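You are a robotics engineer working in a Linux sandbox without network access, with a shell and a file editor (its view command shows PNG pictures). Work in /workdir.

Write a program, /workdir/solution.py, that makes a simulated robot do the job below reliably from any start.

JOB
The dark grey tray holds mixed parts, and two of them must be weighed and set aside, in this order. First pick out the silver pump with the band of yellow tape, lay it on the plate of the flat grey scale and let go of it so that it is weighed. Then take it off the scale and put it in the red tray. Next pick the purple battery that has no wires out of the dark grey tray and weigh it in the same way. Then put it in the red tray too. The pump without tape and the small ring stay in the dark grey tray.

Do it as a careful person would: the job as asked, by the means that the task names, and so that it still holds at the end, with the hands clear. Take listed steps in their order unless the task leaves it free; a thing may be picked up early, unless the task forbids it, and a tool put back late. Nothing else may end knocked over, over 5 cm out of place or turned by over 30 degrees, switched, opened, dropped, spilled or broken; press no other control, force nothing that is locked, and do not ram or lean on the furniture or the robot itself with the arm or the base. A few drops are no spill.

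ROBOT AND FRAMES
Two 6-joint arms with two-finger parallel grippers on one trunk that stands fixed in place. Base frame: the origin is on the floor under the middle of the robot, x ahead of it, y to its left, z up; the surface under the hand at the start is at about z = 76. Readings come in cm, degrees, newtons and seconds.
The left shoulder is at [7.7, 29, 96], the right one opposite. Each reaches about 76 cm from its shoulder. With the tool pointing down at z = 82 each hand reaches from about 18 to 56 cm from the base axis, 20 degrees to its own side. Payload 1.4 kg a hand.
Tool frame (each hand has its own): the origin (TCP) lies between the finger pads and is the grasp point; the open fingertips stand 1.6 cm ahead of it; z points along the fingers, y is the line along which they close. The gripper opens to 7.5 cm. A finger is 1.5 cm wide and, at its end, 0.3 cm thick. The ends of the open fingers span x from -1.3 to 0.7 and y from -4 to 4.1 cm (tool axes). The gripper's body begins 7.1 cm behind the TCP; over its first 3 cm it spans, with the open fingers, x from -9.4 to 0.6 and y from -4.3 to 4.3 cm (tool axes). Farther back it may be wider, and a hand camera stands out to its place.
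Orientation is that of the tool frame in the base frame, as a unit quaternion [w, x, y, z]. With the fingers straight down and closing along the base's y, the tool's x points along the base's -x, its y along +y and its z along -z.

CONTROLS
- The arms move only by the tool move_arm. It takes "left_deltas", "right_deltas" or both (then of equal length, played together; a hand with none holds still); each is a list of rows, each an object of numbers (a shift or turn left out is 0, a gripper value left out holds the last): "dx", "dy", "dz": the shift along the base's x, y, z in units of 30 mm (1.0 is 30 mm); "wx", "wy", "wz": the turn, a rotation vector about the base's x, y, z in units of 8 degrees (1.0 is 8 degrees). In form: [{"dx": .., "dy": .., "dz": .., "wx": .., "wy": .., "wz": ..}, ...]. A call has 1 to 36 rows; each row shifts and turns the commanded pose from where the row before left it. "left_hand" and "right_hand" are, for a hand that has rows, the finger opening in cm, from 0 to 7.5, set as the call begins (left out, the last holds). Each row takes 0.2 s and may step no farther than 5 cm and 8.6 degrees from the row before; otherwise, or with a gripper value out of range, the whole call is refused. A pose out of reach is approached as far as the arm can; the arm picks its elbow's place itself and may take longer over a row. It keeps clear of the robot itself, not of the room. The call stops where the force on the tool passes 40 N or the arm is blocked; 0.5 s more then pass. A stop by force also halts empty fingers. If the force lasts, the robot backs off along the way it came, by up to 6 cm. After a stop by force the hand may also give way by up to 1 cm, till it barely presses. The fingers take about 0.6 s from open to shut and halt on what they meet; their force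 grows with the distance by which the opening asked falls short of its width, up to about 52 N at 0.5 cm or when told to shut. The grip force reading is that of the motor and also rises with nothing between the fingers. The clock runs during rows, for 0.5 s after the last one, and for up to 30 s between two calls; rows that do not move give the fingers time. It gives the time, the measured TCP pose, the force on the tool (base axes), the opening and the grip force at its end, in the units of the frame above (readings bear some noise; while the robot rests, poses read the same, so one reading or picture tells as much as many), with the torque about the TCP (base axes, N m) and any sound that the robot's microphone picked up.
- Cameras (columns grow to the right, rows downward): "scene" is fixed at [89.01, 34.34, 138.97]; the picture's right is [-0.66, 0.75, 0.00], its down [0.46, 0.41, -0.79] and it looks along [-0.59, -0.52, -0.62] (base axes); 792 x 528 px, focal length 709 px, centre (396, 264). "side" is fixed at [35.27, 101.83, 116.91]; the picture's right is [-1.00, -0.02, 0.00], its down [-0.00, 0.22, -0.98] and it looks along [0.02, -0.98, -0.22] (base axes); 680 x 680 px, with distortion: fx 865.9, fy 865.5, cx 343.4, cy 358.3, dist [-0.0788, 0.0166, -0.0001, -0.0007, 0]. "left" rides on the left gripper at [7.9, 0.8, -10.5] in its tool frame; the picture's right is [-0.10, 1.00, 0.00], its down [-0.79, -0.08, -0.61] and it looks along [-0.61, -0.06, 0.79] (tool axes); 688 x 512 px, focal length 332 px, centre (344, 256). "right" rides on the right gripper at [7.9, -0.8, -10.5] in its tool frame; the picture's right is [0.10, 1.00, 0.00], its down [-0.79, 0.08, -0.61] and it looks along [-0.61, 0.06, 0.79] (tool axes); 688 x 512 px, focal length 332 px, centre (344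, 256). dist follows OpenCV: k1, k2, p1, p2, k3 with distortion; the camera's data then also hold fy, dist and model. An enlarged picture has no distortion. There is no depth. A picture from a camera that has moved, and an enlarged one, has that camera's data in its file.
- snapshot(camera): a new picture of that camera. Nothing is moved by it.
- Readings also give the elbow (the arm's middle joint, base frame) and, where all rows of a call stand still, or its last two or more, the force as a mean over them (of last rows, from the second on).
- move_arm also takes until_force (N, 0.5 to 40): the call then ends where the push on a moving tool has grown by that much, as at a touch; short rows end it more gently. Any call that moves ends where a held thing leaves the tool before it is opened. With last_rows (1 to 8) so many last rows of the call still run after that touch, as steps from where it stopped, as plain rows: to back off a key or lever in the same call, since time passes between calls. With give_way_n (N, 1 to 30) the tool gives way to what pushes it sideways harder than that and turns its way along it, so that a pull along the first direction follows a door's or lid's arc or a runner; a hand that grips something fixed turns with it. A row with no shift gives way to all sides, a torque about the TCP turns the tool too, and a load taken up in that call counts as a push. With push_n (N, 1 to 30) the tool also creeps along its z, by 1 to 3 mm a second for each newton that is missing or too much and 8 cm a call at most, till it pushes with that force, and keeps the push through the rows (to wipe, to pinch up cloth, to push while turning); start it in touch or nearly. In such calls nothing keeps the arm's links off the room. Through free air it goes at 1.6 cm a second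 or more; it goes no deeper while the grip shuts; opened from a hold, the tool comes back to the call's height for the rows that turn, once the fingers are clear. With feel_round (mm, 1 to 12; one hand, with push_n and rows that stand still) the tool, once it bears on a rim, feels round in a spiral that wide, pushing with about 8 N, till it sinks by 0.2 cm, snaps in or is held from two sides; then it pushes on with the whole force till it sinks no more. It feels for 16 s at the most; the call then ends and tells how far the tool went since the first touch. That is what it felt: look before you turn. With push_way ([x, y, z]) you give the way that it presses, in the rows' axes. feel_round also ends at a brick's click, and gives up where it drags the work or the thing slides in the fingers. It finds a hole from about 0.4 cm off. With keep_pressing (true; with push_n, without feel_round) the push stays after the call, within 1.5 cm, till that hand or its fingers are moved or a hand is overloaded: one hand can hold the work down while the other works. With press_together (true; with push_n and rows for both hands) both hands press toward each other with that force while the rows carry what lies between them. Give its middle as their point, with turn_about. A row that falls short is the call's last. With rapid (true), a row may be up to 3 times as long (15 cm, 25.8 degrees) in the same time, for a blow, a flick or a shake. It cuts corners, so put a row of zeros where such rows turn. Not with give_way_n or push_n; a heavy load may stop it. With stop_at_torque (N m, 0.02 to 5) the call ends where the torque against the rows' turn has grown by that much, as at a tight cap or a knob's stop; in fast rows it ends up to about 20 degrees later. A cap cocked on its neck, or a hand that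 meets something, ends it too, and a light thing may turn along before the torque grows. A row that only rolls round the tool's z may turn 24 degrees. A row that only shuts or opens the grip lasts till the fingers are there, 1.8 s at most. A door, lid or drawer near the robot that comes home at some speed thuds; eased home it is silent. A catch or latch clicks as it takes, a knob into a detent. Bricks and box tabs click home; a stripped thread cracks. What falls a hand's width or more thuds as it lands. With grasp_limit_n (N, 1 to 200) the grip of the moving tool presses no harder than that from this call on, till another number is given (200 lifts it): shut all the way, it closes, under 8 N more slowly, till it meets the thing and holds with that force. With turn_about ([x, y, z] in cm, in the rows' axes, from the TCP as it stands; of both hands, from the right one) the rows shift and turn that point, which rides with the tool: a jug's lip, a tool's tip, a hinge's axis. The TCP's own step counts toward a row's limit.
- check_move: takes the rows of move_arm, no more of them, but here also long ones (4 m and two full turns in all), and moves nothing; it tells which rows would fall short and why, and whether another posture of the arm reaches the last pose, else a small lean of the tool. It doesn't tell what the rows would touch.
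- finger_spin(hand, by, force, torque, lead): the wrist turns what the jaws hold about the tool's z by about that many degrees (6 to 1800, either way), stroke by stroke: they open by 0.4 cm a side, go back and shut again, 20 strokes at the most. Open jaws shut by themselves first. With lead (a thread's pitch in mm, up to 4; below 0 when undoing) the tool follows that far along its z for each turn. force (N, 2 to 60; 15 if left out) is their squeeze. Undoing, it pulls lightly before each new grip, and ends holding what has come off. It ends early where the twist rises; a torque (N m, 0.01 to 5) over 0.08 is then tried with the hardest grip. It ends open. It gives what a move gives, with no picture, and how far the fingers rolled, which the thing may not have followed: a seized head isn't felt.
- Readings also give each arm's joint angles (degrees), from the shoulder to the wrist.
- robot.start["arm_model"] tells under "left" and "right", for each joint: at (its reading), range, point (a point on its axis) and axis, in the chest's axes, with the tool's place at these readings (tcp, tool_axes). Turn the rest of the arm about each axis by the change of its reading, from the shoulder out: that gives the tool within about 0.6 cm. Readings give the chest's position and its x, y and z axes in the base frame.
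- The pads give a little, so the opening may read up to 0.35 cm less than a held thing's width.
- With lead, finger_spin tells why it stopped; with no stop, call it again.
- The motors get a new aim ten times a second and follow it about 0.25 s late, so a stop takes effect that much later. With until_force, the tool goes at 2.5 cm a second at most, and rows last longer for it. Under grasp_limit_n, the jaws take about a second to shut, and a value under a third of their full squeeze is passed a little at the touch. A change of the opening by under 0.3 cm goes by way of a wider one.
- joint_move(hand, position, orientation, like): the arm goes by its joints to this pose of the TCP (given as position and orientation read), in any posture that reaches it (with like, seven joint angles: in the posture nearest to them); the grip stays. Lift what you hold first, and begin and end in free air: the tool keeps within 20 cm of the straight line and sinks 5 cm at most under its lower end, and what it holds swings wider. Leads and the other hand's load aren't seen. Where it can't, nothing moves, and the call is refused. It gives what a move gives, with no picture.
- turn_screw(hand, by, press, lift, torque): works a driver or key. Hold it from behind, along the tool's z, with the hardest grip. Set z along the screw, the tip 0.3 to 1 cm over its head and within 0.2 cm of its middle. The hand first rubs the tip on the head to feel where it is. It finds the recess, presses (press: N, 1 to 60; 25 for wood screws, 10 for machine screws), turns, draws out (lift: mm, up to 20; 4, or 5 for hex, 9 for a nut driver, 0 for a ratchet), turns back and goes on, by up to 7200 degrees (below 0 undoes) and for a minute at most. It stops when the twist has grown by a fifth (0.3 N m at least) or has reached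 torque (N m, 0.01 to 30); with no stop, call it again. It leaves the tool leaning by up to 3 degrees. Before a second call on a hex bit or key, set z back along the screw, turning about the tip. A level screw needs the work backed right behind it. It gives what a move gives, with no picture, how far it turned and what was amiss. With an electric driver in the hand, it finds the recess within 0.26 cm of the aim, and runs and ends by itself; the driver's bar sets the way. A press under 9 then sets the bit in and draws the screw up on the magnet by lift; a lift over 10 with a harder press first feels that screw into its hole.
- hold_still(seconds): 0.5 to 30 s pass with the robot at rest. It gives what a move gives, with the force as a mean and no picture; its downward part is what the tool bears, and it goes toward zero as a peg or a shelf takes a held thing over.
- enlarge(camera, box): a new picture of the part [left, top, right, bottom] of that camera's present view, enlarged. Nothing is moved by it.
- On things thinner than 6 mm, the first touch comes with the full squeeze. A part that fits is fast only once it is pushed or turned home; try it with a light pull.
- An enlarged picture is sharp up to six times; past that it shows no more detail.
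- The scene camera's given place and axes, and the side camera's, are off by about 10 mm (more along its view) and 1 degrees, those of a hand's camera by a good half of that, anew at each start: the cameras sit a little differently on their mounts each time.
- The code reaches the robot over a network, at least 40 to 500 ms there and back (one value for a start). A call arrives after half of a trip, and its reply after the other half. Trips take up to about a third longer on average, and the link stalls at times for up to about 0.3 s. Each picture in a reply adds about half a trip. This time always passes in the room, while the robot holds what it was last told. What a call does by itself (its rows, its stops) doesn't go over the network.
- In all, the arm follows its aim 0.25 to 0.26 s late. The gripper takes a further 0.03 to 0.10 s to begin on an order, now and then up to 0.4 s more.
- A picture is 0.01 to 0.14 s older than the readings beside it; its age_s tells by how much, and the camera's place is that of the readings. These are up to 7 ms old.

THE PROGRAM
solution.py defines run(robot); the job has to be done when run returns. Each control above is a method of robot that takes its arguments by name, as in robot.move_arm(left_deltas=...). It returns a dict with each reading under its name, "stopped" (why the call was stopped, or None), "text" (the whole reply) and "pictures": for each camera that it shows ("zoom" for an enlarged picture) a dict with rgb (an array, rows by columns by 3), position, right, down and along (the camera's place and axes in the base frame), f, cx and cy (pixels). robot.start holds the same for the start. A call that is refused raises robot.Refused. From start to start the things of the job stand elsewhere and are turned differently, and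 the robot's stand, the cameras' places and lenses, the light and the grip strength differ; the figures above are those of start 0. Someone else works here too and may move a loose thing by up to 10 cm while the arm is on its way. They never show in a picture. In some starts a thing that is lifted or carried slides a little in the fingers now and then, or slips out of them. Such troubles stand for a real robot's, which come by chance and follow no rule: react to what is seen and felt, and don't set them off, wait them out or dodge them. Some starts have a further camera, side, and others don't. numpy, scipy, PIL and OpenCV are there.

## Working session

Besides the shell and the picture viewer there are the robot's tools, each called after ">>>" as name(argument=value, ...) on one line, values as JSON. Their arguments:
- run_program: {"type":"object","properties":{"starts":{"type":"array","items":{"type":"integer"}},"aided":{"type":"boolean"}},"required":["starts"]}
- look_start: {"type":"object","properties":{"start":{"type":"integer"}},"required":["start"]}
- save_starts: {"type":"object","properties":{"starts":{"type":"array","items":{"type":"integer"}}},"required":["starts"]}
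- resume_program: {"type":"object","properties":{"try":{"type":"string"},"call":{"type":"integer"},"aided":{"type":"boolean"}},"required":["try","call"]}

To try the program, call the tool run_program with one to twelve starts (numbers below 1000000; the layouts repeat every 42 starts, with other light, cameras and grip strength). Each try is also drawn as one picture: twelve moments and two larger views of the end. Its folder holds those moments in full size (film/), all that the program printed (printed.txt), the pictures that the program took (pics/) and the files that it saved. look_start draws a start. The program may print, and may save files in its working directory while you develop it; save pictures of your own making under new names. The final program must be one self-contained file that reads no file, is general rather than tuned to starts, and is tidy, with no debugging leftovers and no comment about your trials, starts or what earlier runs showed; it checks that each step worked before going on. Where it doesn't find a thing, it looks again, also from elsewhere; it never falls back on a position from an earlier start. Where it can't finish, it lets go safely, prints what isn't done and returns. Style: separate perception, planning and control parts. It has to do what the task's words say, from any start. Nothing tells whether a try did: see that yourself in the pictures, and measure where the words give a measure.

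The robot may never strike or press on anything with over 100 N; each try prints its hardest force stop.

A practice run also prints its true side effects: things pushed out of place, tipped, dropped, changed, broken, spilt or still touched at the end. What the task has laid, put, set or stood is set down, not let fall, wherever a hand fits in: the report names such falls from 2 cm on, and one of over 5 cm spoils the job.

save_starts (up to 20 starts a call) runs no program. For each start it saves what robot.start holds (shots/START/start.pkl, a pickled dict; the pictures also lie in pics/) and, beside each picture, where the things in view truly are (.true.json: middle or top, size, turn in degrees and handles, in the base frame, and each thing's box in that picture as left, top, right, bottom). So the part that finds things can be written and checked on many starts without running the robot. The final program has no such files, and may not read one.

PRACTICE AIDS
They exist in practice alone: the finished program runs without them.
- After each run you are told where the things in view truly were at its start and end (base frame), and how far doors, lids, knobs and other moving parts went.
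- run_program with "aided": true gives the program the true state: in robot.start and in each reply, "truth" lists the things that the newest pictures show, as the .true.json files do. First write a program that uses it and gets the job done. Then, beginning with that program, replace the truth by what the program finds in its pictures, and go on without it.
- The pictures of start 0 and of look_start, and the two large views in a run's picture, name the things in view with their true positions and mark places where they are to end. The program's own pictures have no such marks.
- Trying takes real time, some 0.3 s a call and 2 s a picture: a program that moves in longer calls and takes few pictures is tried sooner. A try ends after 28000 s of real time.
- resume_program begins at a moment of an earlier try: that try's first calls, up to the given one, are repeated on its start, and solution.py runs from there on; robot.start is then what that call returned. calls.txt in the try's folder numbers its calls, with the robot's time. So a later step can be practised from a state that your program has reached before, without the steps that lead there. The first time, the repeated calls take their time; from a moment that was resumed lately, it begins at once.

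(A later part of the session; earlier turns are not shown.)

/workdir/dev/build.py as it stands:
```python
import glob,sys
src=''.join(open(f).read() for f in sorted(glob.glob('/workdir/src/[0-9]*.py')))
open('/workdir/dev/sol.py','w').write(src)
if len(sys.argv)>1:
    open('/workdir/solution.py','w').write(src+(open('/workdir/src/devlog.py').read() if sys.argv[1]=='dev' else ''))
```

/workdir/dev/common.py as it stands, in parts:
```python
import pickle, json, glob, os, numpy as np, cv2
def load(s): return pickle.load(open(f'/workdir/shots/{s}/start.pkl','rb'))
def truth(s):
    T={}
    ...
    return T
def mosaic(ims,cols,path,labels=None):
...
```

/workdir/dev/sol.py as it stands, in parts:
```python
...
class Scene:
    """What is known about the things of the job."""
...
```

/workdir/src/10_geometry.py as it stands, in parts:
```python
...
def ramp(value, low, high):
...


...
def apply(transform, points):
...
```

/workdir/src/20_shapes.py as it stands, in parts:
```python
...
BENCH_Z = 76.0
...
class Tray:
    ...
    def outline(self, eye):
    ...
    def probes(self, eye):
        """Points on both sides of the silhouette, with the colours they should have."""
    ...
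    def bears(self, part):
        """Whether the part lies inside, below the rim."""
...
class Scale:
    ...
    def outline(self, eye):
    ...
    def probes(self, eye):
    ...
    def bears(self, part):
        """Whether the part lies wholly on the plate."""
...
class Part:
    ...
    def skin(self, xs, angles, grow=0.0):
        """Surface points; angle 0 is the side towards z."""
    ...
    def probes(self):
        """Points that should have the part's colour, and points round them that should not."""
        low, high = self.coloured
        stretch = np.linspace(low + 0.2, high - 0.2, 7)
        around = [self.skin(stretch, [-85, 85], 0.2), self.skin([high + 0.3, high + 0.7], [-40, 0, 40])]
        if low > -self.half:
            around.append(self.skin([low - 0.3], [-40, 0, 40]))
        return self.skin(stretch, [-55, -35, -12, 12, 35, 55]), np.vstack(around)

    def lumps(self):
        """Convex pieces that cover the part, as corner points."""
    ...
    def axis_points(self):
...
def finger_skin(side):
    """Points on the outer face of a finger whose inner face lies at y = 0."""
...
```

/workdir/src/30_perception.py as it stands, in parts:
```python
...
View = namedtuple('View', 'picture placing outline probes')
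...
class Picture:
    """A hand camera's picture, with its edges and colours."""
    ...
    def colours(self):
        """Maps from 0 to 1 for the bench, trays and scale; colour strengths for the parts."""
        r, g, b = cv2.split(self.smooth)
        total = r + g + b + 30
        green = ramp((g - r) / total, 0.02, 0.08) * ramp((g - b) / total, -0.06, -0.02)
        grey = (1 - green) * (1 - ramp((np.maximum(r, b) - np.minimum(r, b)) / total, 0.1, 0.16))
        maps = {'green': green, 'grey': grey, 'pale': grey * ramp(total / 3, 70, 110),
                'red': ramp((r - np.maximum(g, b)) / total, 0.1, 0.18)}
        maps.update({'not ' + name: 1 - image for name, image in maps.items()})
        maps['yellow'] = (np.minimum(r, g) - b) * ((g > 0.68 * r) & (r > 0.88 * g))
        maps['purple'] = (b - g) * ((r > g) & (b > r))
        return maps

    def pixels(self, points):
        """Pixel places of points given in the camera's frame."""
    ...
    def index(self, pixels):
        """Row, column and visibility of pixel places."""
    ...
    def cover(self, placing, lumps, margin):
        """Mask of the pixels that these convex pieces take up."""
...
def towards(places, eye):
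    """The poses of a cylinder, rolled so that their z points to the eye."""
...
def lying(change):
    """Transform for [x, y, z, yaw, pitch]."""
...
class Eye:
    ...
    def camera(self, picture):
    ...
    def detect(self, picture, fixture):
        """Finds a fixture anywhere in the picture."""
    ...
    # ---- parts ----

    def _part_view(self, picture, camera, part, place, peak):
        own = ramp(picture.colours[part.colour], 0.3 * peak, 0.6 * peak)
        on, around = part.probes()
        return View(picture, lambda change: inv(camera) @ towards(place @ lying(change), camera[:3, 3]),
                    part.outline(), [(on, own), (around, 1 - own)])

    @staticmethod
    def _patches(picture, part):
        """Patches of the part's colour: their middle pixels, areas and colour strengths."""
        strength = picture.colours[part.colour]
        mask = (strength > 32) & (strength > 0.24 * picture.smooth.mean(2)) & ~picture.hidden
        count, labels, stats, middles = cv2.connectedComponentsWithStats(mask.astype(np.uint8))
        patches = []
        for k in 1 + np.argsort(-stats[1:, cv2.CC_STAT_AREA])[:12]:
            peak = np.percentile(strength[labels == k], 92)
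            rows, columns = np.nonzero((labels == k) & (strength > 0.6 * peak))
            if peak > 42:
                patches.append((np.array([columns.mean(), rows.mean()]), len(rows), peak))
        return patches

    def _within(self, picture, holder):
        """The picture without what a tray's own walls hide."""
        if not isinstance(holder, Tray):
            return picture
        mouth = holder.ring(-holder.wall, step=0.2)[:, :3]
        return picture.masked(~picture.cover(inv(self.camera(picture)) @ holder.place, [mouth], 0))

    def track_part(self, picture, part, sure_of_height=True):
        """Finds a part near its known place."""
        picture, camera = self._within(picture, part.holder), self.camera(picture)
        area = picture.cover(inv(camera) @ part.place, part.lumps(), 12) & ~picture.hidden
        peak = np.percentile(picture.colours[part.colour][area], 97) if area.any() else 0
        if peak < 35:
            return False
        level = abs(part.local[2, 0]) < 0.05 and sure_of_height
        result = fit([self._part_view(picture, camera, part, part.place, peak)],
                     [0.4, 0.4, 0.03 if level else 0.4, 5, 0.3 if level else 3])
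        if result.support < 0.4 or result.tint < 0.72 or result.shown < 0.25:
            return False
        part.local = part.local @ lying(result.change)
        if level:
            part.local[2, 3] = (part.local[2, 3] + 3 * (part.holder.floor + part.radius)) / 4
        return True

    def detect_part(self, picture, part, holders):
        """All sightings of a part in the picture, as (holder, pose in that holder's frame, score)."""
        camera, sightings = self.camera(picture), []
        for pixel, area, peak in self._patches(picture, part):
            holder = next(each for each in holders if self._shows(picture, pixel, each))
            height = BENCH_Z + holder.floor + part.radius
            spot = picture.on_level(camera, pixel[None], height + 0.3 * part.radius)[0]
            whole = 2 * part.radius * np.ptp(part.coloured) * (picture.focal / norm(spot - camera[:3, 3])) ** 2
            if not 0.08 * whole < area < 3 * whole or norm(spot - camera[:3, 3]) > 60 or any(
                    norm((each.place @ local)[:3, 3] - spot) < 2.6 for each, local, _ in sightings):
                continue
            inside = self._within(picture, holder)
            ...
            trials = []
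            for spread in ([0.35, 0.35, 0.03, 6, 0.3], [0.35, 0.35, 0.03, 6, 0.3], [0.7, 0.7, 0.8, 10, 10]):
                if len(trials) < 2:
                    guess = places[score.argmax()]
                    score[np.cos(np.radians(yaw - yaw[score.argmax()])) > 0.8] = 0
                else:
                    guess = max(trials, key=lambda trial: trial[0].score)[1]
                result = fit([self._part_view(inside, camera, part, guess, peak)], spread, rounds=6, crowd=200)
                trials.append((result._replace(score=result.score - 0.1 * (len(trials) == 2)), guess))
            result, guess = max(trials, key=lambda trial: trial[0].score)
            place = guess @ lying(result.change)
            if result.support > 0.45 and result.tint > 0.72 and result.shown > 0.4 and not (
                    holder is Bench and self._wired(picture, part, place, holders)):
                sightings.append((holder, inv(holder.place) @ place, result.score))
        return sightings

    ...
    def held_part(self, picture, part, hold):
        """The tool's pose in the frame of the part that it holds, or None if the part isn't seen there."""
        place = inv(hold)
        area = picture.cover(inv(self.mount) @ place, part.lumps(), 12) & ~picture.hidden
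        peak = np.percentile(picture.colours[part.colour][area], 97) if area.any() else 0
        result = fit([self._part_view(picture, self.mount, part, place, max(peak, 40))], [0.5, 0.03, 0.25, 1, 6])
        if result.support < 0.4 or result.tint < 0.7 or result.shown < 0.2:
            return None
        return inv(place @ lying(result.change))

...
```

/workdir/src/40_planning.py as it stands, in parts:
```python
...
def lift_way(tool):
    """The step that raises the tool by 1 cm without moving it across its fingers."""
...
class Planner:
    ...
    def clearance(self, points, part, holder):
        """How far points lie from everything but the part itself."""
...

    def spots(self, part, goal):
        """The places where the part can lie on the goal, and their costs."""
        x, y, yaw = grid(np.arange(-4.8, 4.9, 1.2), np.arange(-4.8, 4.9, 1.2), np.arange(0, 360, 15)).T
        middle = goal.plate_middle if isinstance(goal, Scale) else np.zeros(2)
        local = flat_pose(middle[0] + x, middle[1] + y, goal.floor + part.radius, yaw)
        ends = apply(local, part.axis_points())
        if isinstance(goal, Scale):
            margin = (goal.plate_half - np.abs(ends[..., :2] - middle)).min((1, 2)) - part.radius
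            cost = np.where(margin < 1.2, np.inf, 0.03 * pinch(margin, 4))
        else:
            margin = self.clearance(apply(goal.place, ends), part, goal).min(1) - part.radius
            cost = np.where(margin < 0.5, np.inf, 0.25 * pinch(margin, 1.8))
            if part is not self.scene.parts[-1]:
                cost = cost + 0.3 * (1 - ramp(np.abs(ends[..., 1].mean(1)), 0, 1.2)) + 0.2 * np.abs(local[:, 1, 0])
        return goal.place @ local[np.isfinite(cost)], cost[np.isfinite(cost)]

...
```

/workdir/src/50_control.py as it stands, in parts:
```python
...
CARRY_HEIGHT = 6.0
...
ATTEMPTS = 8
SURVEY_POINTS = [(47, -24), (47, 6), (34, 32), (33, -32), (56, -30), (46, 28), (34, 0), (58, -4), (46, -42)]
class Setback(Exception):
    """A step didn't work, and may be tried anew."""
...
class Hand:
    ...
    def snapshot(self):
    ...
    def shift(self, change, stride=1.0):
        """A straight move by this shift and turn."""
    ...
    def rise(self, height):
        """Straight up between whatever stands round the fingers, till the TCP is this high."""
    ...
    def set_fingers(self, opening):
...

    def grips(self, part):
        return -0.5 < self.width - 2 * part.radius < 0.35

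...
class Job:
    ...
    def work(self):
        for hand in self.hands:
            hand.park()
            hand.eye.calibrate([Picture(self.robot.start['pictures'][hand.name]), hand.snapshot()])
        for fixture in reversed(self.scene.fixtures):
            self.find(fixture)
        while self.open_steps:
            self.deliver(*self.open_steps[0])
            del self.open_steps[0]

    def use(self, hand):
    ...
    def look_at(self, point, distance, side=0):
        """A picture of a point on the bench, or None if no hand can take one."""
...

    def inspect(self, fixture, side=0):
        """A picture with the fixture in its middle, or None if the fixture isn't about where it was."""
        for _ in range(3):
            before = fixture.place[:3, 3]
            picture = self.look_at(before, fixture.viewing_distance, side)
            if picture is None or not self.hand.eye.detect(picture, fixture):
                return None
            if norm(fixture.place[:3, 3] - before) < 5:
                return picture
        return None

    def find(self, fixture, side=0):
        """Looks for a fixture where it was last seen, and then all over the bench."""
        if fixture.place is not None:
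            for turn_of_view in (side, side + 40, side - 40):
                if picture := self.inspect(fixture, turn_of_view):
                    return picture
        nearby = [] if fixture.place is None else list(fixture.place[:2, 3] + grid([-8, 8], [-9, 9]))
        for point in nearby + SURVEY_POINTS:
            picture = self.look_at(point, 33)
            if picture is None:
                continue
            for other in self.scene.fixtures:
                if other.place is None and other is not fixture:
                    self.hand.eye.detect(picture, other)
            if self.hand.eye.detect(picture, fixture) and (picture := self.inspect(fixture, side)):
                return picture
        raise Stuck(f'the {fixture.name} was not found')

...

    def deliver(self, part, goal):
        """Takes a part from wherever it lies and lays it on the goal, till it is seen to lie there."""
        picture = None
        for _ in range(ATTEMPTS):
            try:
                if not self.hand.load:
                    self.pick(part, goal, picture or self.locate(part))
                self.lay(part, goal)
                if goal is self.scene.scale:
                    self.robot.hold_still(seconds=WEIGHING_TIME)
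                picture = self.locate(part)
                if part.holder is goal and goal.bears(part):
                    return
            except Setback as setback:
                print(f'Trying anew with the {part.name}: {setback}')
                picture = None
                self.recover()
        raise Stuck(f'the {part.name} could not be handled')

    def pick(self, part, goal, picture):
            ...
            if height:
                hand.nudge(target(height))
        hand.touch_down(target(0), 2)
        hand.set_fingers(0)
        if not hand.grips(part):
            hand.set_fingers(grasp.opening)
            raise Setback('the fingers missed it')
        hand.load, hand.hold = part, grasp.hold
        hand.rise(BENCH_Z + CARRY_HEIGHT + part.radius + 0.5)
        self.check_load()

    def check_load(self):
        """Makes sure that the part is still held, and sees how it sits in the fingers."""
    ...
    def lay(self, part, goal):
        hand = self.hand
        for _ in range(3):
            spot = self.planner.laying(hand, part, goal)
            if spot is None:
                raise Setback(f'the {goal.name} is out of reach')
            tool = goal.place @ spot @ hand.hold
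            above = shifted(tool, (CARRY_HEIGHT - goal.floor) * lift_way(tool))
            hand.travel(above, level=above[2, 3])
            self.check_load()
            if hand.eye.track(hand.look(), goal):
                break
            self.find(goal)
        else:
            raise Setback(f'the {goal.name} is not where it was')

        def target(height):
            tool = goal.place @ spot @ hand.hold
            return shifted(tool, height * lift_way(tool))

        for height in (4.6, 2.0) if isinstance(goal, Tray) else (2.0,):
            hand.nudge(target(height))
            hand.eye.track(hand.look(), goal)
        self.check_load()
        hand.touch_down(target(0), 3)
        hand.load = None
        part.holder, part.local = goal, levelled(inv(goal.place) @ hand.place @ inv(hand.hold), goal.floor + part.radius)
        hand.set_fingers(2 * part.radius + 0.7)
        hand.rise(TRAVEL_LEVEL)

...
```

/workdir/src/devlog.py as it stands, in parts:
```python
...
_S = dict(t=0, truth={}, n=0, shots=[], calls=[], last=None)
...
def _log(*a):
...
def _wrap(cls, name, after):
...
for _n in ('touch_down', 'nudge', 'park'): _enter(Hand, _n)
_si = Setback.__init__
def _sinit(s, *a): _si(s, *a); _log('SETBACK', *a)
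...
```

View /workdir/runs/006_start0/film.png

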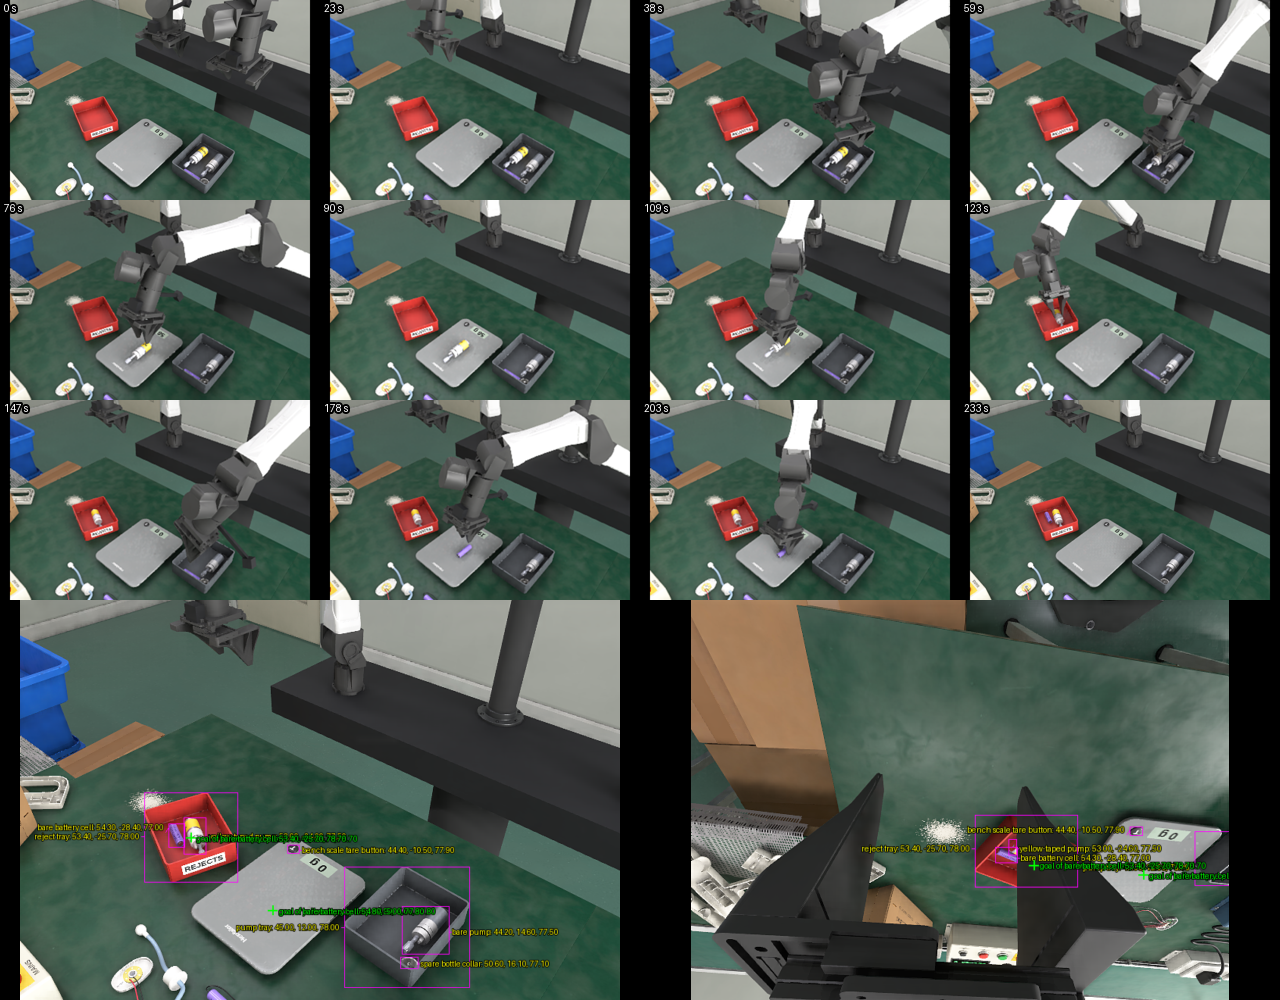

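```bash
cd /workdir/runs; grep -v "look_at\|> nudge\|> find" 006_start0/log.txt | cut -c1-180 | sed -n '122,160p'; echo; grep -n "SETBACK" 006_start2/log.txt | head -2; grep -B9 -m1 SETBACK 006_start2/log.txt | cut -c1-200; grep "detect\|held" 006_start2/log.txt | cut -c1-170 | head -32
```

```text
 139.1   detect_part pic36 bare battery 75/94/100 62/90/100 75/94/100 68/93/100 57/62/100 68/93/100 ('dark grey tray', '(-5.44 0.05 1.02 y-88.8 p-0.0)', 'TRUE (-5.40 0.10 1.00 y91.
 139.1 > pick bare battery scale
 139.1   clutter 608
 139.1 PLAN grasp bare battery -> scale ('left', '[0.04 0.37 1.10 yaw180.0 roll10.0 pitch25.0]', 'open 2.59', array([ 20.49,  43.93,  91.3 ,  26.68,  69.85, -69.15])) 0.6s
 144.6 #82 l 11 [48.92 11.40 84.81 yaw-90.6 roll9.5 pitch24.5] lag [-0.05 -0.09 -0.51  0.53  0.54  0.11] w2.61 g0 F [ 5. -2. -0.]
 144.6   track pic37 dark grey tray True 80/82/83 (45.18 11.67 76.00 y178.1 p0.0) TRUE (45.00 12.00 76.00 y0.0 p0.0) err [ 0.   -0.17 -0.33  2.19  0.92 -1.25] 0.4s
 144.6   track_part pic37 True 70/98/100 (-5.41 0.05 1.02 y-88.6 p-0.0) TRUE (-5.40 0.10 1.00 y91.0 p0.0)
 146.8 #84 l 2 [49.65 11.41 84.17 yaw-90.5 roll11.3 pitch25.4] lag [ 0.22 -0.17  0.84  0.22 -0.82  0.1 ] w2.61 g0 F [-1.  0.  2.]
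 146.8   track pic38 dark grey tray True 81/83/79 (45.16 11.69 76.00 y178.1 p0.0) TRUE (45.00 12.00 76.00 y0.0 p0.0) err [ 0.02 -0.2  -0.29  2.12  0.94 -1.22] 0.4s
 146.8   track_part pic38 True 68/97/100 (-5.41 0.04 1.02 y-88.6 p-0.0) TRUE (-5.40 0.10 1.00 y91.0 p0.0)
 148.7 #86 l 1 [49.31 11.48 84.05 yaw-90.6 roll10.4 pitch25.4] lag [ 0.4  -0.2   0.68 -0.17 -1.18 -0.09] w2.61 g0 F [-1. -1.  2.]
 148.7   track pic39 dark grey tray True 80/83/81 (45.17 11.69 76.00 y178.1 p0.0) TRUE (45.00 12.00 76.00 y0.0 p0.0) err [ 0.02 -0.2  -0.29  2.13  0.91 -1.26] 0.4s
 148.7   track_part pic39 True 77/97/100 (-5.41 0.04 1.02 y-88.7 p-0.0) TRUE (-5.40 0.10 1.00 y91.0 p0.0)
 151.5 #88 l 5 [49.53 11.44 79.98 yaw-90.7 roll9.4 pitch24.8] lag [ 0.05 -0.28  0.69 -0.   -0.54 -0.18] w2.61 g0 F [-1.  0.  1.]
 151.5   track pic40 dark grey tray True 86/87/66 (45.17 11.68 76.00 y178.1 p0.0) TRUE (45.00 12.00 76.00 y0.0 p0.0) err [ 0.02 -0.18 -0.25  2.2   0.99 -1.27] 0.4s
 151.5   track_part pic40 True 78/96/96 (-5.41 0.00 1.02 y-88.6 p-0.0) TRUE (-5.40 0.10 1.00 y91.0 p0.0)
 153.4 #90 l 1 [49.81 11.49 80.00 yaw-90.4 roll9.9 pitch25.2] lag [-0.   -0.32  0.67 -0.11 -0.44 -0.08] w2.61 g0 F [-0.  0.  1.]
 153.4   track pic41 dark grey tray True 86/89/64 (45.17 11.69 76.00 y178.1 p0.0) TRUE (45.00 12.00 76.00 y0.0 p0.0) err [ 0.02 -0.18 -0.26  2.28  0.96 -1.27] 0.4s
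 153.4   track_part pic41 True 91/96/100 (-5.41 -0.01 1.02 y-88.6 p-0.0) TRUE (-5.40 0.10 1.00 y91.0 p0.0)
 153.4 > touch_down [50.20 11.56 78.12 yaw-90.4 roll10.0 pitch25.0] 2
 155.8 #92 l 3 [50.28 11.67 78.23 yaw-90.2 roll10.2 pitch25.2] lag [ 0.03 -0.21  1.03 -0.25 -0.59  0.09] w2.62 g0 F [-4.  1.  4.]
 156.8 #93 l 1 [50.28 11.67 78.20 yaw-90.2 roll10.2 pitch25.4] lag [-0.04 -0.21  1.35 -0.41 -0.59  0.08] w2.62 g0 F [-5.  1.  6.]
 159.1 #94 l 5 [50.46 11.52 78.12 yaw-90.1 roll10.3 pitch25.7] lag [ 0.14 -0.36  1.27 -0.75 -0.73  0.16] w1.26 g31 F [-3.  1.  5.]
 161.2 #95 l 6 [48.87 11.92 82.29 yaw-90.4 roll8.8 pitch25.1] lag [-0.29  0.04 -0.93 -0.14  0.79 -0.06] w1.32 g1 F [ 1.  0. -2.]
 161.2   held_part pic42 86/77/39 (0.15 -0.00 -0.01 y0.1 p-0.8)
 161.2 > lay bare battery scale
 161.2 PLAN laying scale ('(0.60 2.40 2.52 y180.0 p0.0)', '[53.89 -3.01 79.67 yaw-2.1 roll-8.0 pitch24.2]', array([34.04, 67.57, 42.71, 45.07, 96.23, 32.28])) 0.3s
 166.7 #97 l 19 [53.93 -2.31 84.27 yaw-2.4 roll-8.2 pitch24.2] lag [ 0.01  0.11  0.4  -0.16 -0.08 -0.24] w1.28 g31 F [-12.   8.  -1.]
 166.7   held_part pic43 95/71/39 (-0.11 -0.00 -0.05 y-0.1 p-0.2)
 166.7   track pic44 scale True 100/99/56 (52.85 -5.54 76.00 y-2.0 p0.0) TRUE (53.00 -5.00 76.00 y0.0 p0.0) err [ 0.1  -0.18 -0.45  1.75  0.86 -1.24] 0.4s
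 169.4 #100 l 3 [53.68 -2.80 82.07 yaw-2.2 roll-8.5 pitch24.2] lag [ 0.11  0.03  0.76 -0.67 -0.35 -0.44] w1.28 g30 F [ 1. -0.  2.]
 169.4   track pic45 scale True 100/99/56 (52.85 -5.56 76.00 y-2.0 p0.0) TRUE (53.00 -5.00 76.00 y0.0 p0.0) err [ 0.1  -0.15 -0.42  1.76  0.84 -1.24] 0.4s
 169.4   held_part pic46 100/76/36 (-0.13 0.00 -0.03 y0.0 p0.8)
 169.4 > touch_down [53.42 -3.02 79.74 yaw-2.0 roll-8.0 pitch24.7] 3
 172.2 #103 l 3 [53.52 -3.09 79.64 yaw-1.8 roll-7.6 pitch24.7] lag [ 0.22 -0.02  0.91 -0.28 -0.26 -0.3 ] w1.28 g31 F [-0.  2.  3.]
 173.4 #104 l 1 [53.55 -3.12 79.60 yaw-1.7 roll-7.8 pitch24.8] lag [ 0.25  0.    1.22 -0.42 -0.37 -0.21] w1.28 g30 F [-3.  3.  4.]
 175.5 #105 l 5 [53.71 -3.49 79.65 yaw-2.1 roll-8.4 pitch25.4] lag [ 0.41 -0.37  1.27 -1.07 -0.99 -0.42] w2.18 g0 F [ 3. -2.  4.]
 177.8 #106 l 7 [53.01 -2.14 85.24 yaw-1.6 roll-6.9 pitch23.5] lag [-0.33 -0.22 -1.26  0.4   0.94 -0.25] w2.18 g0 F [-1. -0. -2.]
 180.9 > locate bare battery

217: 193.9 SETBACK it is not where it was
237: 205.5 SETBACK it is not where it was
 190.0 #107 l 3 [42.53 5.33 94.07 yaw-34.2 roll0.2 pitch15.4] lag [-0.08  0.02  0.26 -0.06 -0.46  0.22] w7.50 g0 F [-8.  5. -2.]
 190.0   detect pic46 scale True 100/95/87 52/73/74 (48.09 1.17 76.00 y1.7 p0.0) TRUE (48.00 0.00 76.00 y0.0 p0.0) err [-0.32  0.13  0.22 -0.92 -2.84 -0.29] 0.8s
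 190.0   detect_part pic46 bare battery 96/81/100 21/66/100 96/82/100 89/72/100 39/49/100 89/73/100 ('scale', '(0.52 0.86 2.52 y135.5 p-0.0)', 'TRUE (0.60 0.80 2.50 y-45.0 p0.0)') 0.6s
 190.0 > pick bare battery red tray
 190.0   clutter 0
 190.0 PLAN grasp bare battery -> red tray ('left', '[0.36 -0.00 0.99 yaw180.0 roll0.0 pitch20.0]', 'open 2.94', array([32.91, 52.16, 71.53, 36.59, 86.65, -9.25])) 0.4s
 193.9 #109 l 4 [48.08 2.33 84.99 yaw-42.6 roll0.3 pitch20.0] lag [-0.24  0.03  0.54  0.2  -0.18  0.15] w3.28 g0 F [-10.   6.  -0.]
 193.9   track pic47 scale True 97/98/66 (48.09 1.12 76.00 y1.7 p0.0) TRUE (48.00 0.00 76.00 y0.0 p0.0) err [-0.34  0.42  0.29 -0.74 -3.22 -0.19] 0.5s
 193.9   track_part pic47 False 93/70/100 (0.52 0.86 2.52 y135.5 p-0.0) TRUE (0.60 0.80 2.50 y-45.0 p0.0)
 193.9 SETBACK it is not where it was
  11.0   detect pic6 dark grey tray False 79/60/41 50/56/99 1.4s
  11.0   detect pic6 scale True 98/91/85 98/91/85 (47.85 -0.51 76.00 y0.9 p0.0) TRUE (48.00 0.00 76.00 y0.0 p0.0) err [-0.14 -0.02  0.07 -0.27 -1.55  0.75] 1.1s
  11.0   detect pic6 red tray False  0.0s
  16.8   detect pic7 dark grey tray False 53/52/100 71/66/73 1.0s
  16.8   detect pic7 red tray False  0.0s
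  23.7   detect pic8 dark grey tray True 93/70/80 64/68/100 (39.73 17.07 76.00 y0.9 p0.0) TRUE (40.00 17.00 76.00 y0.0 p0.0) err [-0.2   0.11  0.51  0.13 -2.44 -1.04] 1.4
  23.7   detect pic8 red tray False  0.0s
  28.5   detect pic9 red tray True 94/98/100 94/98/100 (27.84 -16.56 76.00 y91.1 p0.0) TRUE (28.10 -16.50 76.00 y91.0 p0.0) err [-0.17 -0.14  0.11  0.24 -1.09  0.7 ] 1.2s
  32.3   detect pic10 red tray True 99/100/93 99/100/93 (27.85 -16.60 76.00 y90.9 p0.0) TRUE (28.10 -16.50 76.00 y91.0 p0.0) err [-0.22 -0.01 -0.04  0.48 -1.22  0.36] 0.9
  35.7   detect pic11 scale True 99/99/90 55/75/74 (47.98 -0.23 76.00 y-0.1 p0.0) TRUE (48.00 0.00 76.00 y0.0 p0.0) err [-0.09 -0.09 -0.03 -0.05 -0.92  0.23] 1.0s
  43.7   detect pic12 dark grey tray True 94/86/90 94/86/90 (39.94 17.56 76.00 y0.5 p0.0) TRUE (40.00 17.00 76.00 y0.0 p0.0) err [-0.14  0.12 -0.08 -0.96 -3.33 -1.16] 1.0
  46.3   detect pic13 dark grey tray True 96/89/91 96/84/91 (40.00 17.65 76.00 y0.7 p0.0) TRUE (40.00 17.00 76.00 y0.0 p0.0) err [-0.14  0.12  0.   -1.06 -3.37 -1.17] 1.0
  46.3   detect_part pic13 taped pump 64/80/100 44/69/83 74/80/100 61/57/100 50/58/83 71/57/100 46/60/58 32/79/22 35/66/12 ('dark grey tray', '(-1.84 -2.13 2.32 y-5.1 p-4
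  65.1   held_part pic17 93/74/45 (0.12 0.01 0.13 y0.1 p2.0)
  69.2   held_part pic18 98/84/45 (0.01 0.01 -0.01 y-0.3 p-0.1)
  72.1   held_part pic21 91/86/46 (0.05 -0.01 -0.03 y0.2 p0.1)
  85.6   detect pic22 scale True 99/96/86 58/81/53 (48.06 0.68 76.00 y0.4 p0.0) TRUE (48.00 0.00 76.00 y0.0 p0.0) err [-0.12 -0.06  0.16 -1.04 -2.79 -1.42] 0.8s
  85.6   detect_part pic22 taped pump 79/80/100 47/80/100 83/80/100 49/67/66 52/68/66 52/68/65 ('scale', '(0.90 0.76 3.00 y-44.4 p-0.0)', 'TRUE (1.00 0.63 3.00 y-46.0 p0.
  88.7   detect pic23 scale True 99/96/87 60/78/60 (48.12 0.75 76.00 y0.5 p0.0) TRUE (48.00 0.00 76.00 y0.0 p0.0) err [-0.12 -0.06  0.14 -1.03 -2.79 -1.42] 0.7s
  88.7   detect_part pic23 taped pump 81/79/100 43/79/100 84/79/100 49/62/69 39/69/100 48/67/68 ('scale', '(0.90 0.75 3.00 y-45.1 p-0.0)', 'TRUE (1.00 0.63 3.00 y-46.0 p0
 105.8   held_part pic27 78/85/50 (-0.10 -0.00 -0.03 y0.1 p-0.2)
 110.5   held_part pic28 96/96/50 (-0.08 0.01 0.04 y-0.2 p-0.3)
 116.2   held_part pic32 92/97/50 (-0.07 0.00 0.04 y-0.1 p-0.2)
 133.5   detect pic33 red tray True 100/100/89 (27.92 -16.56 76.00 y90.5 p0.0) TRUE (28.10 -16.50 76.00 y91.0 p0.0) err [-0.16  0.03 -0.06  0.43 -1.02  0.05] 0.4s
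 133.5   detect_part pic33 taped pump 85/92/100 46/91/100 88/90/100 ('red tray', '(1.02 0.90 1.50 y-179.2 p-0.0)', 'TRUE (0.81 0.91 1.50 y180.0 p0.0)') 0.4s
 140.4   detect pic34 dark grey tray True 53/76/72 95/85/93 (39.59 17.34 76.00 y2.9 p0.0) TRUE (40.00 17.00 76.00 y0.0 p0.0) err [-0.58 -0.07  0.02 -1.02 -3.39  1.21] 0.9
 140.4   detect_part pic34 bare battery 77/92/100 52/85/100 75/92/100 75/80/100 48/71/100 73/79/100 ('dark grey tray', '(5.44 -0.05 1.02 y90.8 p-0.0)', 'TRUE (5.40 -0.10 
 162.6   held_part pic39 90/95/38 (0.20 -0.01 -0.09 y-0.2 p-1.0)
 166.4   held_part pic40 86/75/38 (-0.01 -0.00 -0.02 y0.0 p0.2)
 169.5   held_part pic43 86/73/38 (-0.03 0.00 -0.01 y-0.0 p-0.3)
 183.0   detect pic44 scale True 99/94/85 99/94/85 (48.01 1.03 76.00 y1.8 p0.0) TRUE (48.00 0.00 76.00 y0.0 p0.0) err [-0.3   0.16  0.13 -1.09 -2.91  0.05] 0.9s
 183.0   detect_part pic44 bare battery 95/79/100 18/67/100 95/80/100 96/71/100 25/55/100 96/71/100 0.5s
```

```bash
cd /workdir/dev; cat > rp.py <<'EOF'
"""Replay of logged perception calls."""
from common import *; from sol import *; import sol
np.set_printoptions(precision=2,suppress=True,linewidth=220)
_C={}
def log(run):
    if run not in _C:
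        _C.clear(); _C[run]=pickle.load(open(f'/workdir/runs/{run}/log.pkl','rb'))
    return _C[run]
def shot(run,k):
    s=dict(log(run)['shots'][k]); s['rgb']=cv2.imdecode(s['rgb'],1); return s
def state(run,st):
    sc=Scene(); named={o.name:o for o in sc.fixtures+sc.parts+[Bench]}
    def ob(o):
        if isinstance(o,list): return [ob(x) for x in o]
        if isinstance(o,tuple) and o and isinstance(o[0],str):
            if o[0]=='pic':
                P=Picture(shot(run,o[1])); P.k=o[1]; P.hidden=np.unpackbits(o[2]).reshape(P.hidden.shape)>0; return P
            x=named[o[1]]
            if o[0]=='fix':
                if x is not Bench: x.place=o[2]
            else: x.holder=ob(o[2]); x.local=o[3]
            return x
        return o
    e=object.__new__(Eye); e.__dict__.update({k:ob(v) for k,v in st['eye'].items()})
    return e,[ob(a) for a in st['args']]
def calls(run,name=None,pic=None):
    return [c for c in log(run)['calls'] if (name is None or c[0]==name) and (pic is None or (isinstance(c[1]['args'][0],tuple) and c[1]['args'][0][1]==pic))]
def dots(im,P,placing,pts,col,Z=1):
    for u,v in P.pixels(apply(placing,pts[:,:3])):
        cv2.circle(im,(int(((u+.5)*Z-.5)*8),int(((v+.5)*Z-.5)*8)),6,col,-1,cv2.LINE_AA,3)
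def overlay(run,pic,Z=1,crop=None,post=True):
    im=cv2.resize(shot(run,pic)['rgb'],None,fx=Z,fy=Z,interpolation=cv2.INTER_CUBIC); c0=None
    for c in calls(run,pic=pic):
        e,a=state(run,c[2] if post else c[1]); P=a[0]; o=a[1]; cam=e.camera(P)
        if c[0]=='held_part':
            pl=inv(e.mount)@towards(inv(a[2]),e.mount[:3,3]); dots(im,P,pl,o.outline(),(0,255,0),Z); c0=P.pixels(pl[:3,3])
        elif isinstance(o,Part):
            if o.holder is not None:
                pl=inv(cam)@towards(o.place,cam[:3,3]); dots(im,P,pl,o.outline(),(0,255,0),Z); c0=P.pixels(pl[:3,3])
        elif o.place is not None: dots(im,P,inv(cam)@o.place,o.outline((inv(o.place)@cam)[:3,3]),(0,255,255),Z)
    if crop and c0 is not None:
        x,y=np.clip(c0*Z-crop/2,0,np.array(im.shape[1::-1])-crop).astype(int); im=im[y:y+crop,x:x+crop]
    return im
def show(items,cols=3,Z=1,crop=None,path='/tmp/a.png',scale=1):
    ims=[overlay(r,k,Z,crop) for r,k in items]
    if scale!=1: ims=[cv2.resize(i,None,fx=scale,fy=scale,interpolation=cv2.INTER_AREA) for i in ims]
    mosaic(ims,cols,path,[f'{r} {k}' for r,k in items])
if __name__=='__main__':
    import sys
    items=[];opt=dict()
    for a in sys.argv[1:]:
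        if '=' in a: k,v=a.split('='); opt[k]=eval(v)
        elif '_' in a: run=a
        else: items.append((run,int(a)))
    show(items,**opt)
EOF
python3 rp.py 006_start2 47 46 13 17 40 27 006_start0 29 23 42 Z=3 crop=450; grep "PLAN laying\|track_part" ../runs/006_start2/log.txt | cut -c1-170 | head -24
```

```text
  51.2   track_part pic14 True 81/76/100 (-2.01 -2.31 2.15 y-4.0 p-4.9) TRUE (-1.29 -2.41 1.50 y-4.0 p0.0)
  53.8   track_part pic15 True 86/81/100 (-2.04 -2.33 2.08 y-3.9 p-4.4) TRUE (-1.29 -2.41 1.50 y-4.0 p0.0)
  56.5   track_part pic16 True 87/91/100 (-2.05 -2.33 1.99 y-3.7 p-3.4) TRUE (-1.29 -2.41 1.50 y-4.0 p0.0)
  65.1 PLAN laying scale ('(0.60 1.20 3.00 y-45.0 p-0.0)', '[48.37 1.17 79.39 yaw-45.2 roll-0.0 pitch18.0]', array([ 34.02,  55.96,  64.32,  42.01,  86.57, -10.61])) 0.4s
  92.8   track_part pic24 True 82/78/100 (0.85 0.74 3.00 y-44.9 p0.0) TRUE (1.00 0.63 3.00 y-46.0 p0.0)
  95.3   track_part pic25 True 78/84/100 (0.89 0.94 3.00 y-44.5 p0.0) TRUE (1.00 0.63 3.00 y-46.0 p0.0)
  97.6   track_part pic26 True 85/87/100 (0.84 0.93 3.00 y-45.1 p-0.0) TRUE (1.00 0.63 3.00 y-46.0 p0.0)
 105.8 PLAN laying red tray ('(1.20 1.20 1.50 y180.0 p-0.0)', '[26.63 -15.33 78.04 yaw-89.3 roll0.0 pitch20.2]', array([ 64.73,  52.11,  75.1 ,  34.24,  81.74, -23.18])) 
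 146.6   track_part pic35 True 71/93/100 (5.40 -0.03 1.02 y91.1 p0.0) TRUE (5.40 -0.10 1.00 y-89.0 p0.0)
 149.3   track_part pic36 True 75/96/100 (5.41 -0.04 1.02 y91.1 p0.0) TRUE (5.40 -0.10 1.00 y-89.0 p0.0)
 151.5   track_part pic37 True 77/96/100 (5.41 -0.03 1.02 y91.2 p0.0) TRUE (5.40 -0.10 1.00 y-89.0 p0.0)
 154.2   track_part pic38 True 86/97/100 (5.41 -0.01 1.02 y91.3 p0.0) TRUE (5.40 -0.10 1.00 y-89.0 p0.0)
 162.6 PLAN laying scale ('(0.60 1.20 2.52 y135.0 p0.0)', '[48.55 1.93 79.77 yaw-44.3 roll0.0 pitch19.0]', array([ 33.14,  53.9 ,  67.45,  39.96,  86.38, -10.59])) 0.3s
 193.9   track_part pic47 False 93/70/100 (0.52 0.86 2.52 y135.5 p-0.0) TRUE (0.60 0.80 2.50 y-45.0 p0.0)
 205.5   track_part pic50 False 88/71/100 (0.23 0.71 2.52 y134.5 p0.0) TRUE (0.60 0.80 2.50 y-45.0 p0.0)
 216.6   track_part pic53 False 91/71/100 (0.51 0.87 2.52 y135.5 p-0.0) TRUE (0.60 0.80 2.50 y-45.0 p0.0)
 225.2   track_part pic55 False 95/70/100 (0.52 0.87 2.52 y135.5 p0.0) TRUE (0.60 0.80 2.50 y-45.0 p0.0)
 233.3   track_part pic57 False 98/69/100 (0.53 0.86 2.52 y135.5 p0.0) TRUE (0.60 0.80 2.50 y-45.0 p0.0)
 241.5   track_part pic59 False 96/69/100 (0.52 0.87 2.52 y135.6 p-0.0) TRUE (0.60 0.80 2.50 y-45.0 p0.0)
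 249.8   track_part pic61 False 98/69/100 (0.52 0.88 2.52 y135.5 p-0.0) TRUE (0.60 0.80 2.50 y-45.0 p0.0)
 258.7   track_part pic63 False 95/68/100 (0.52 0.87 2.52 y135.5 p-0.0) TRUE (0.60 0.80 2.50 y-45.0 p0.0)
```

View /tmp/a.png

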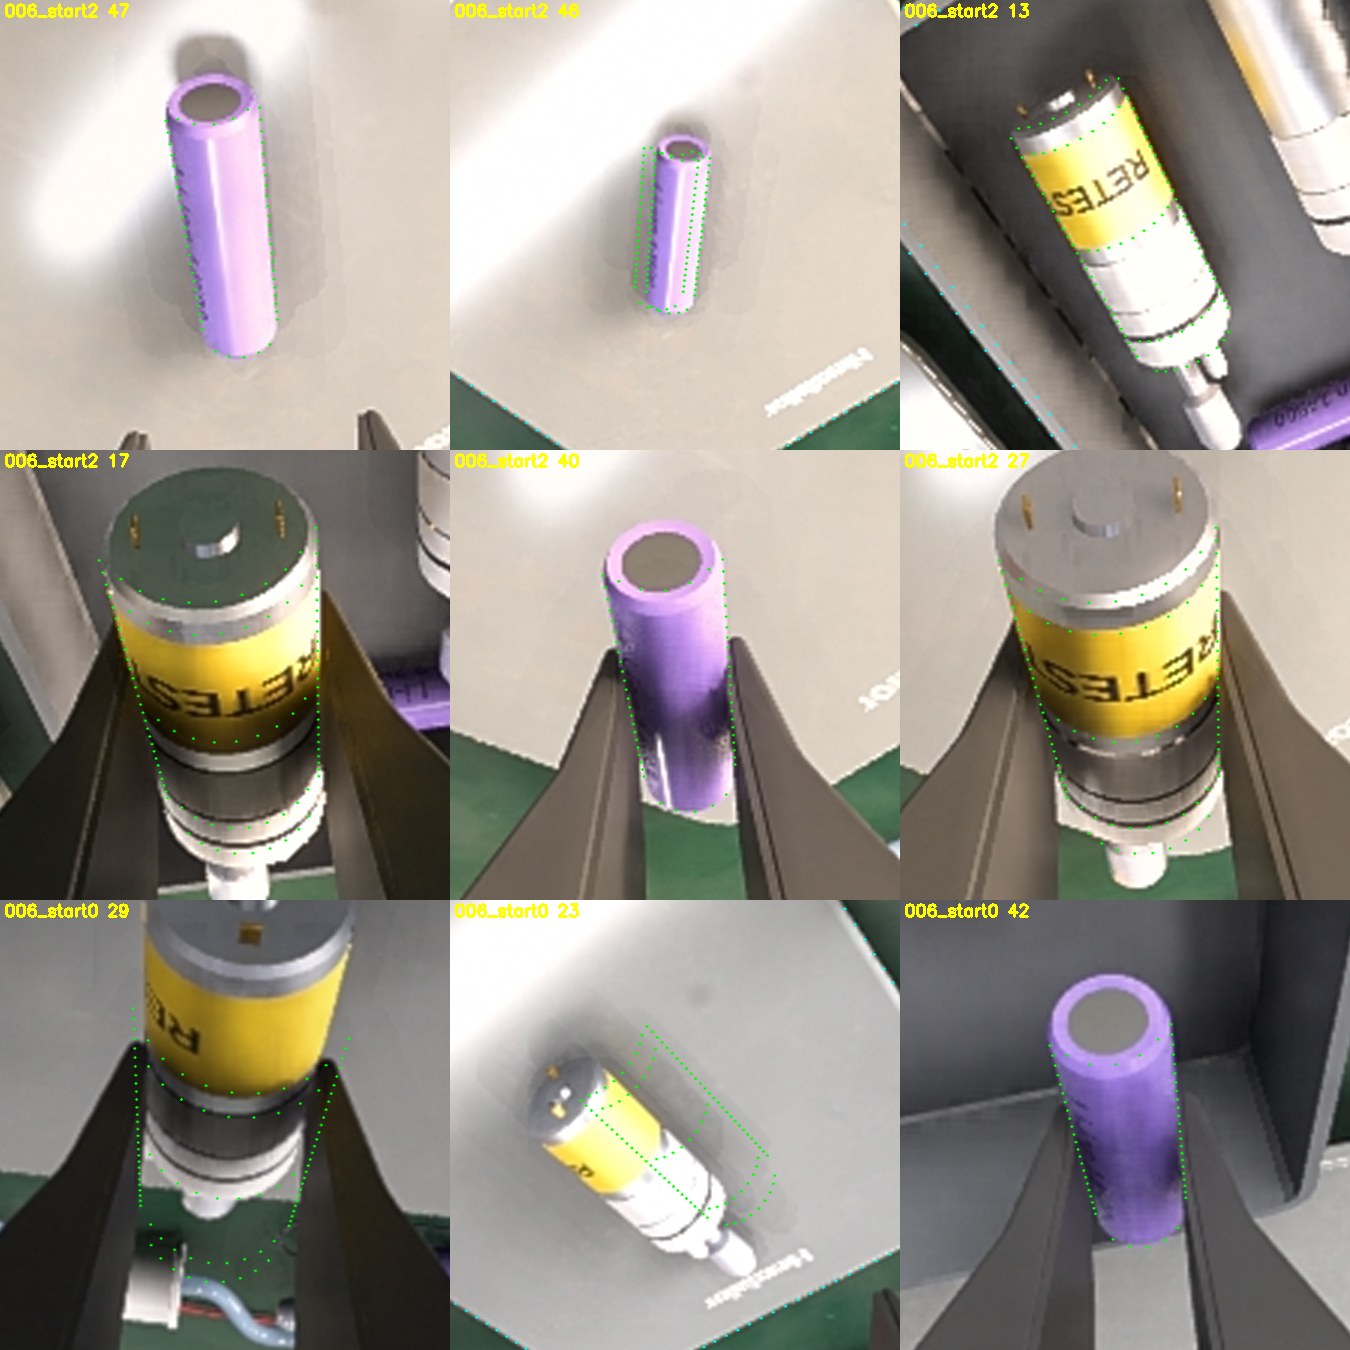

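```bash
cd /workdir/src; python3 - <<'EOF'
p='30_perception.py'
s=open(p).read()
def rep(a,b,n=1):
    global s
    assert s.count(a)>=1,a
    s=s.replace(a,b)
rep('''        """Maps from 0 to 1 for the bench, trays and scale; colour strengths for the parts."""''','''        """For each colour that matters, how surely each pixel has it (0 to 1)."""''')
rep('''        maps.update({'not ' + name: 1 - image for name, image in maps.items()})
        maps['yellow'] = (np.minimum(r, g) - b) * ((g > 0.68 * r) & (r > 0.88 * g))
        maps['purple'] = (b - g) * ((r > g) & (b > r))
        return maps
''','''        maps['yellow'] = ramp((np.minimum(r, g) - b) / (r + 30), 0.2, 0.36) * ((g > 0.62 * r) & (r > 0.88 * g))
        maps['purple'] = ramp((b - g) / (b + 30), 0.07, 0.15) * ((r > g) & (b > 0.85 * r))
        return maps | {'not ' + name: 1 - image for name, image in maps.items()}
''')
rep('''    def _part_view(self, picture, camera, part, place, peak):
        own = ramp(picture.colours[part.colour], 0.3 * peak, 0.6 * peak)
        on, around = part.probes()
        return View(picture, lambda change: inv(camera) @ towards(place @ lying(change), camera[:3, 3]),
                    part.outline(), [(on, own), (around, 1 - own)])
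''','''    @staticmethod
    def _part_view(picture, camera, part, place):
        return View(picture, lambda change: inv(camera) @ towards(place @ lying(change), camera[:3, 3]),
                    part.outline(), [(points, picture.colours[colour]) for points, colour in part.probes()])
''')
a=s.index('        """Patches of the part\'s colour'); b=s.index('    def _within')
s=s[:a]+'''        """The largest patches of the part's colour: their middle pixels and their areas."""
        mask = ((picture.colours[part.colour] > 0.9) & ~picture.hidden).astype(np.uint8)
        mask = cv2.morphologyEx(mask, cv2.MORPH_CLOSE, np.ones((3, 3), np.uint8))
        _, _, stats, middles = cv2.connectedComponentsWithStats(mask)
        return [(middles[k], stats[k, cv2.CC_STAT_AREA]) for k in 1 + np.argsort(-stats[1:, cv2.CC_STAT_AREA])[:12]]

'''+s[b:]
rep('''        area = picture.cover(inv(camera) @ part.place, part.lumps(), 12) & ~picture.hidden
        peak = np.percentile(picture.colours[part.colour][area], 97) if area.any() else 0
        if peak < 35:
            return False
''','')
rep('''        area = picture.cover(inv(self.mount) @ place, part.lumps(), 12) & ~picture.hidden
        peak = np.percentile(picture.colours[part.colour][area], 97) if area.any() else 0
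''','')
rep(', max(peak, 40))',')')
rep('for pixel, area, peak in','for pixel, area in')
rep(', peak)',')')
rep('result.score - 0.1 * (len(trials) == 2)','result.score - 0.25 * (len(trials) == 2)')
rep('result.tint < 0.72','result.tint < 0.66')
rep('result.tint > 0.72','result.tint > 0.68')
rep('result.tint < 0.7 ','result.tint < 0.62 ')
open(p,'w').write(s)
p='20_shapes.py'
s=open(p).read()
rep('''        return self.skin(stretch, [-55, -35, -12, 12, 35, 55]), np.vstack(around)
''','''        on = self.skin(stretch, [-55, -35, -12, 12, 35, 55])
        return [(on, self.colour), (np.vstack(around), 'not ' + self.colour)]
''')
open(p,'w').write(s)

p='50_control.py'
s=open(p).read()
rep('''        while self.open_steps:
            self.deliver(*self.open_steps[0])
            del self.open_steps[0]
''','''        for part in self.scene.parts:
            picture = None
            for goal in (self.scene.scale, self.scene.target):
                picture = self.deliver(part, goal, picture)
                self.open_steps.remove((part, goal))
''')
rep('''        for fixture in reversed(self.scene.fixtures):
            self.find(fixture)
''','''        self.survey()
''')
rep('''    def deliver(self, part, goal):''','''    def deliver(self, part, goal, picture):''')
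rep('''        picture = None
        for _ in range(ATTEMPTS):''','''        for _ in range(ATTEMPTS):''')
rep('''goal.bears(part):
                    return
''','''goal.bears(part):
                    return picture
''')
rep('''    def inspect(self, fixture, side=0):''','''    def survey(self):
        """Looks over the bench till both trays and the scale have been seen from near."""
        for point in SURVEY_POINTS:
            missing = [fixture for fixture in self.scene.fixtures if fixture.place is None]
            picture = self.look_at(point, 33) if missing else None
            for fixture in missing if picture else []:
                self.hand.eye.detect(picture, fixture)
        for fixture in (self.scene.target, self.scene.scale):
            self.find(fixture)

    def inspect(self, fixture, side=0):''')
rep('''            if picture is None:
                continue
            for other in self.scene.fixtures:
                if other.place is None and other is not fixture:
                    self.hand.eye.detect(picture, other)
            if self.hand.eye.detect(picture, fixture) and''','''            if picture and self.hand.eye.detect(picture, fixture) and''')
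rep('''        hand.rise(BENCH_Z + CARRY_HEIGHT + part.radius + 0.5)
        self.check_load()
''','''        hand.rise(BENCH_Z + CARRY_HEIGHT + part.radius + 1)
        self.check_load()
        lacking = BENCH_Z + CARRY_HEIGHT - 0.5 - hand.underside()
        if lacking > 0:
            hand.shift(np.r_[(lacking + 0.3) * lift_way(hand.place), 0, 0, 0])
''')
rep('''    def grips(self, part):''','''    def underside(self):
        """The height of the lowest point of the part that is held."""
        return apply(self.place @ inv(self.hold), self.load.axis_points())[:, 2].min() - self.load.radius

    def grips(self, part):''')
rep('''        hand.set_fingers(2 * part.radius + 0.7)
''','''        hand.set_fingers(2 * part.radius + 0.5)
        opening = self.planner.widest_opening(hand.place, part)
        if opening > hand.width + 0.35:
            hand.set_fingers(opening)
''')
open(p,'w').write(s)
p='40_planning.py'
s=open(p).read()
rep('''    def spots(self, part, goal):''','''    def widest_opening(self, tool, part):
        """How far the fingers can open round a part before they come near something else."""
        room = min(self.clearance(apply(tool, finger_skin(side) + [0, side * part.radius, 0]), part, part.holder).min()
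                   for side in (1, -1))
        return 2 * (part.radius + np.clip(0.6 * room, 0, 1.5))

    def spots(self, part, goal):''')
open(p,'w').write(s)
p='devlog.py'
s=open(p).read()
rep('''_si = Setback.__init__''','''def _watch(s, a, r, t):
    if 'truth' in s.robot.start:
        s.robot.snapshot(camera=s.name)
        _log('   WATCH', *[(n[:6], _S['truth'][n]['centre'], _S['truth'][n]['yaw']) for n in ('yellow-taped pump', 'bare battery cell') if n in _S['truth']])
for _n in ('set_fingers', 'rise', 'touch_down'): _wrap(Hand, _n, _watch)
_si = Setback.__init__''')
open(p,'w').write(s)
EOF
cd ../dev; python3 build.py dev; python3 -c "import sol"
```

```text
(no output)
```

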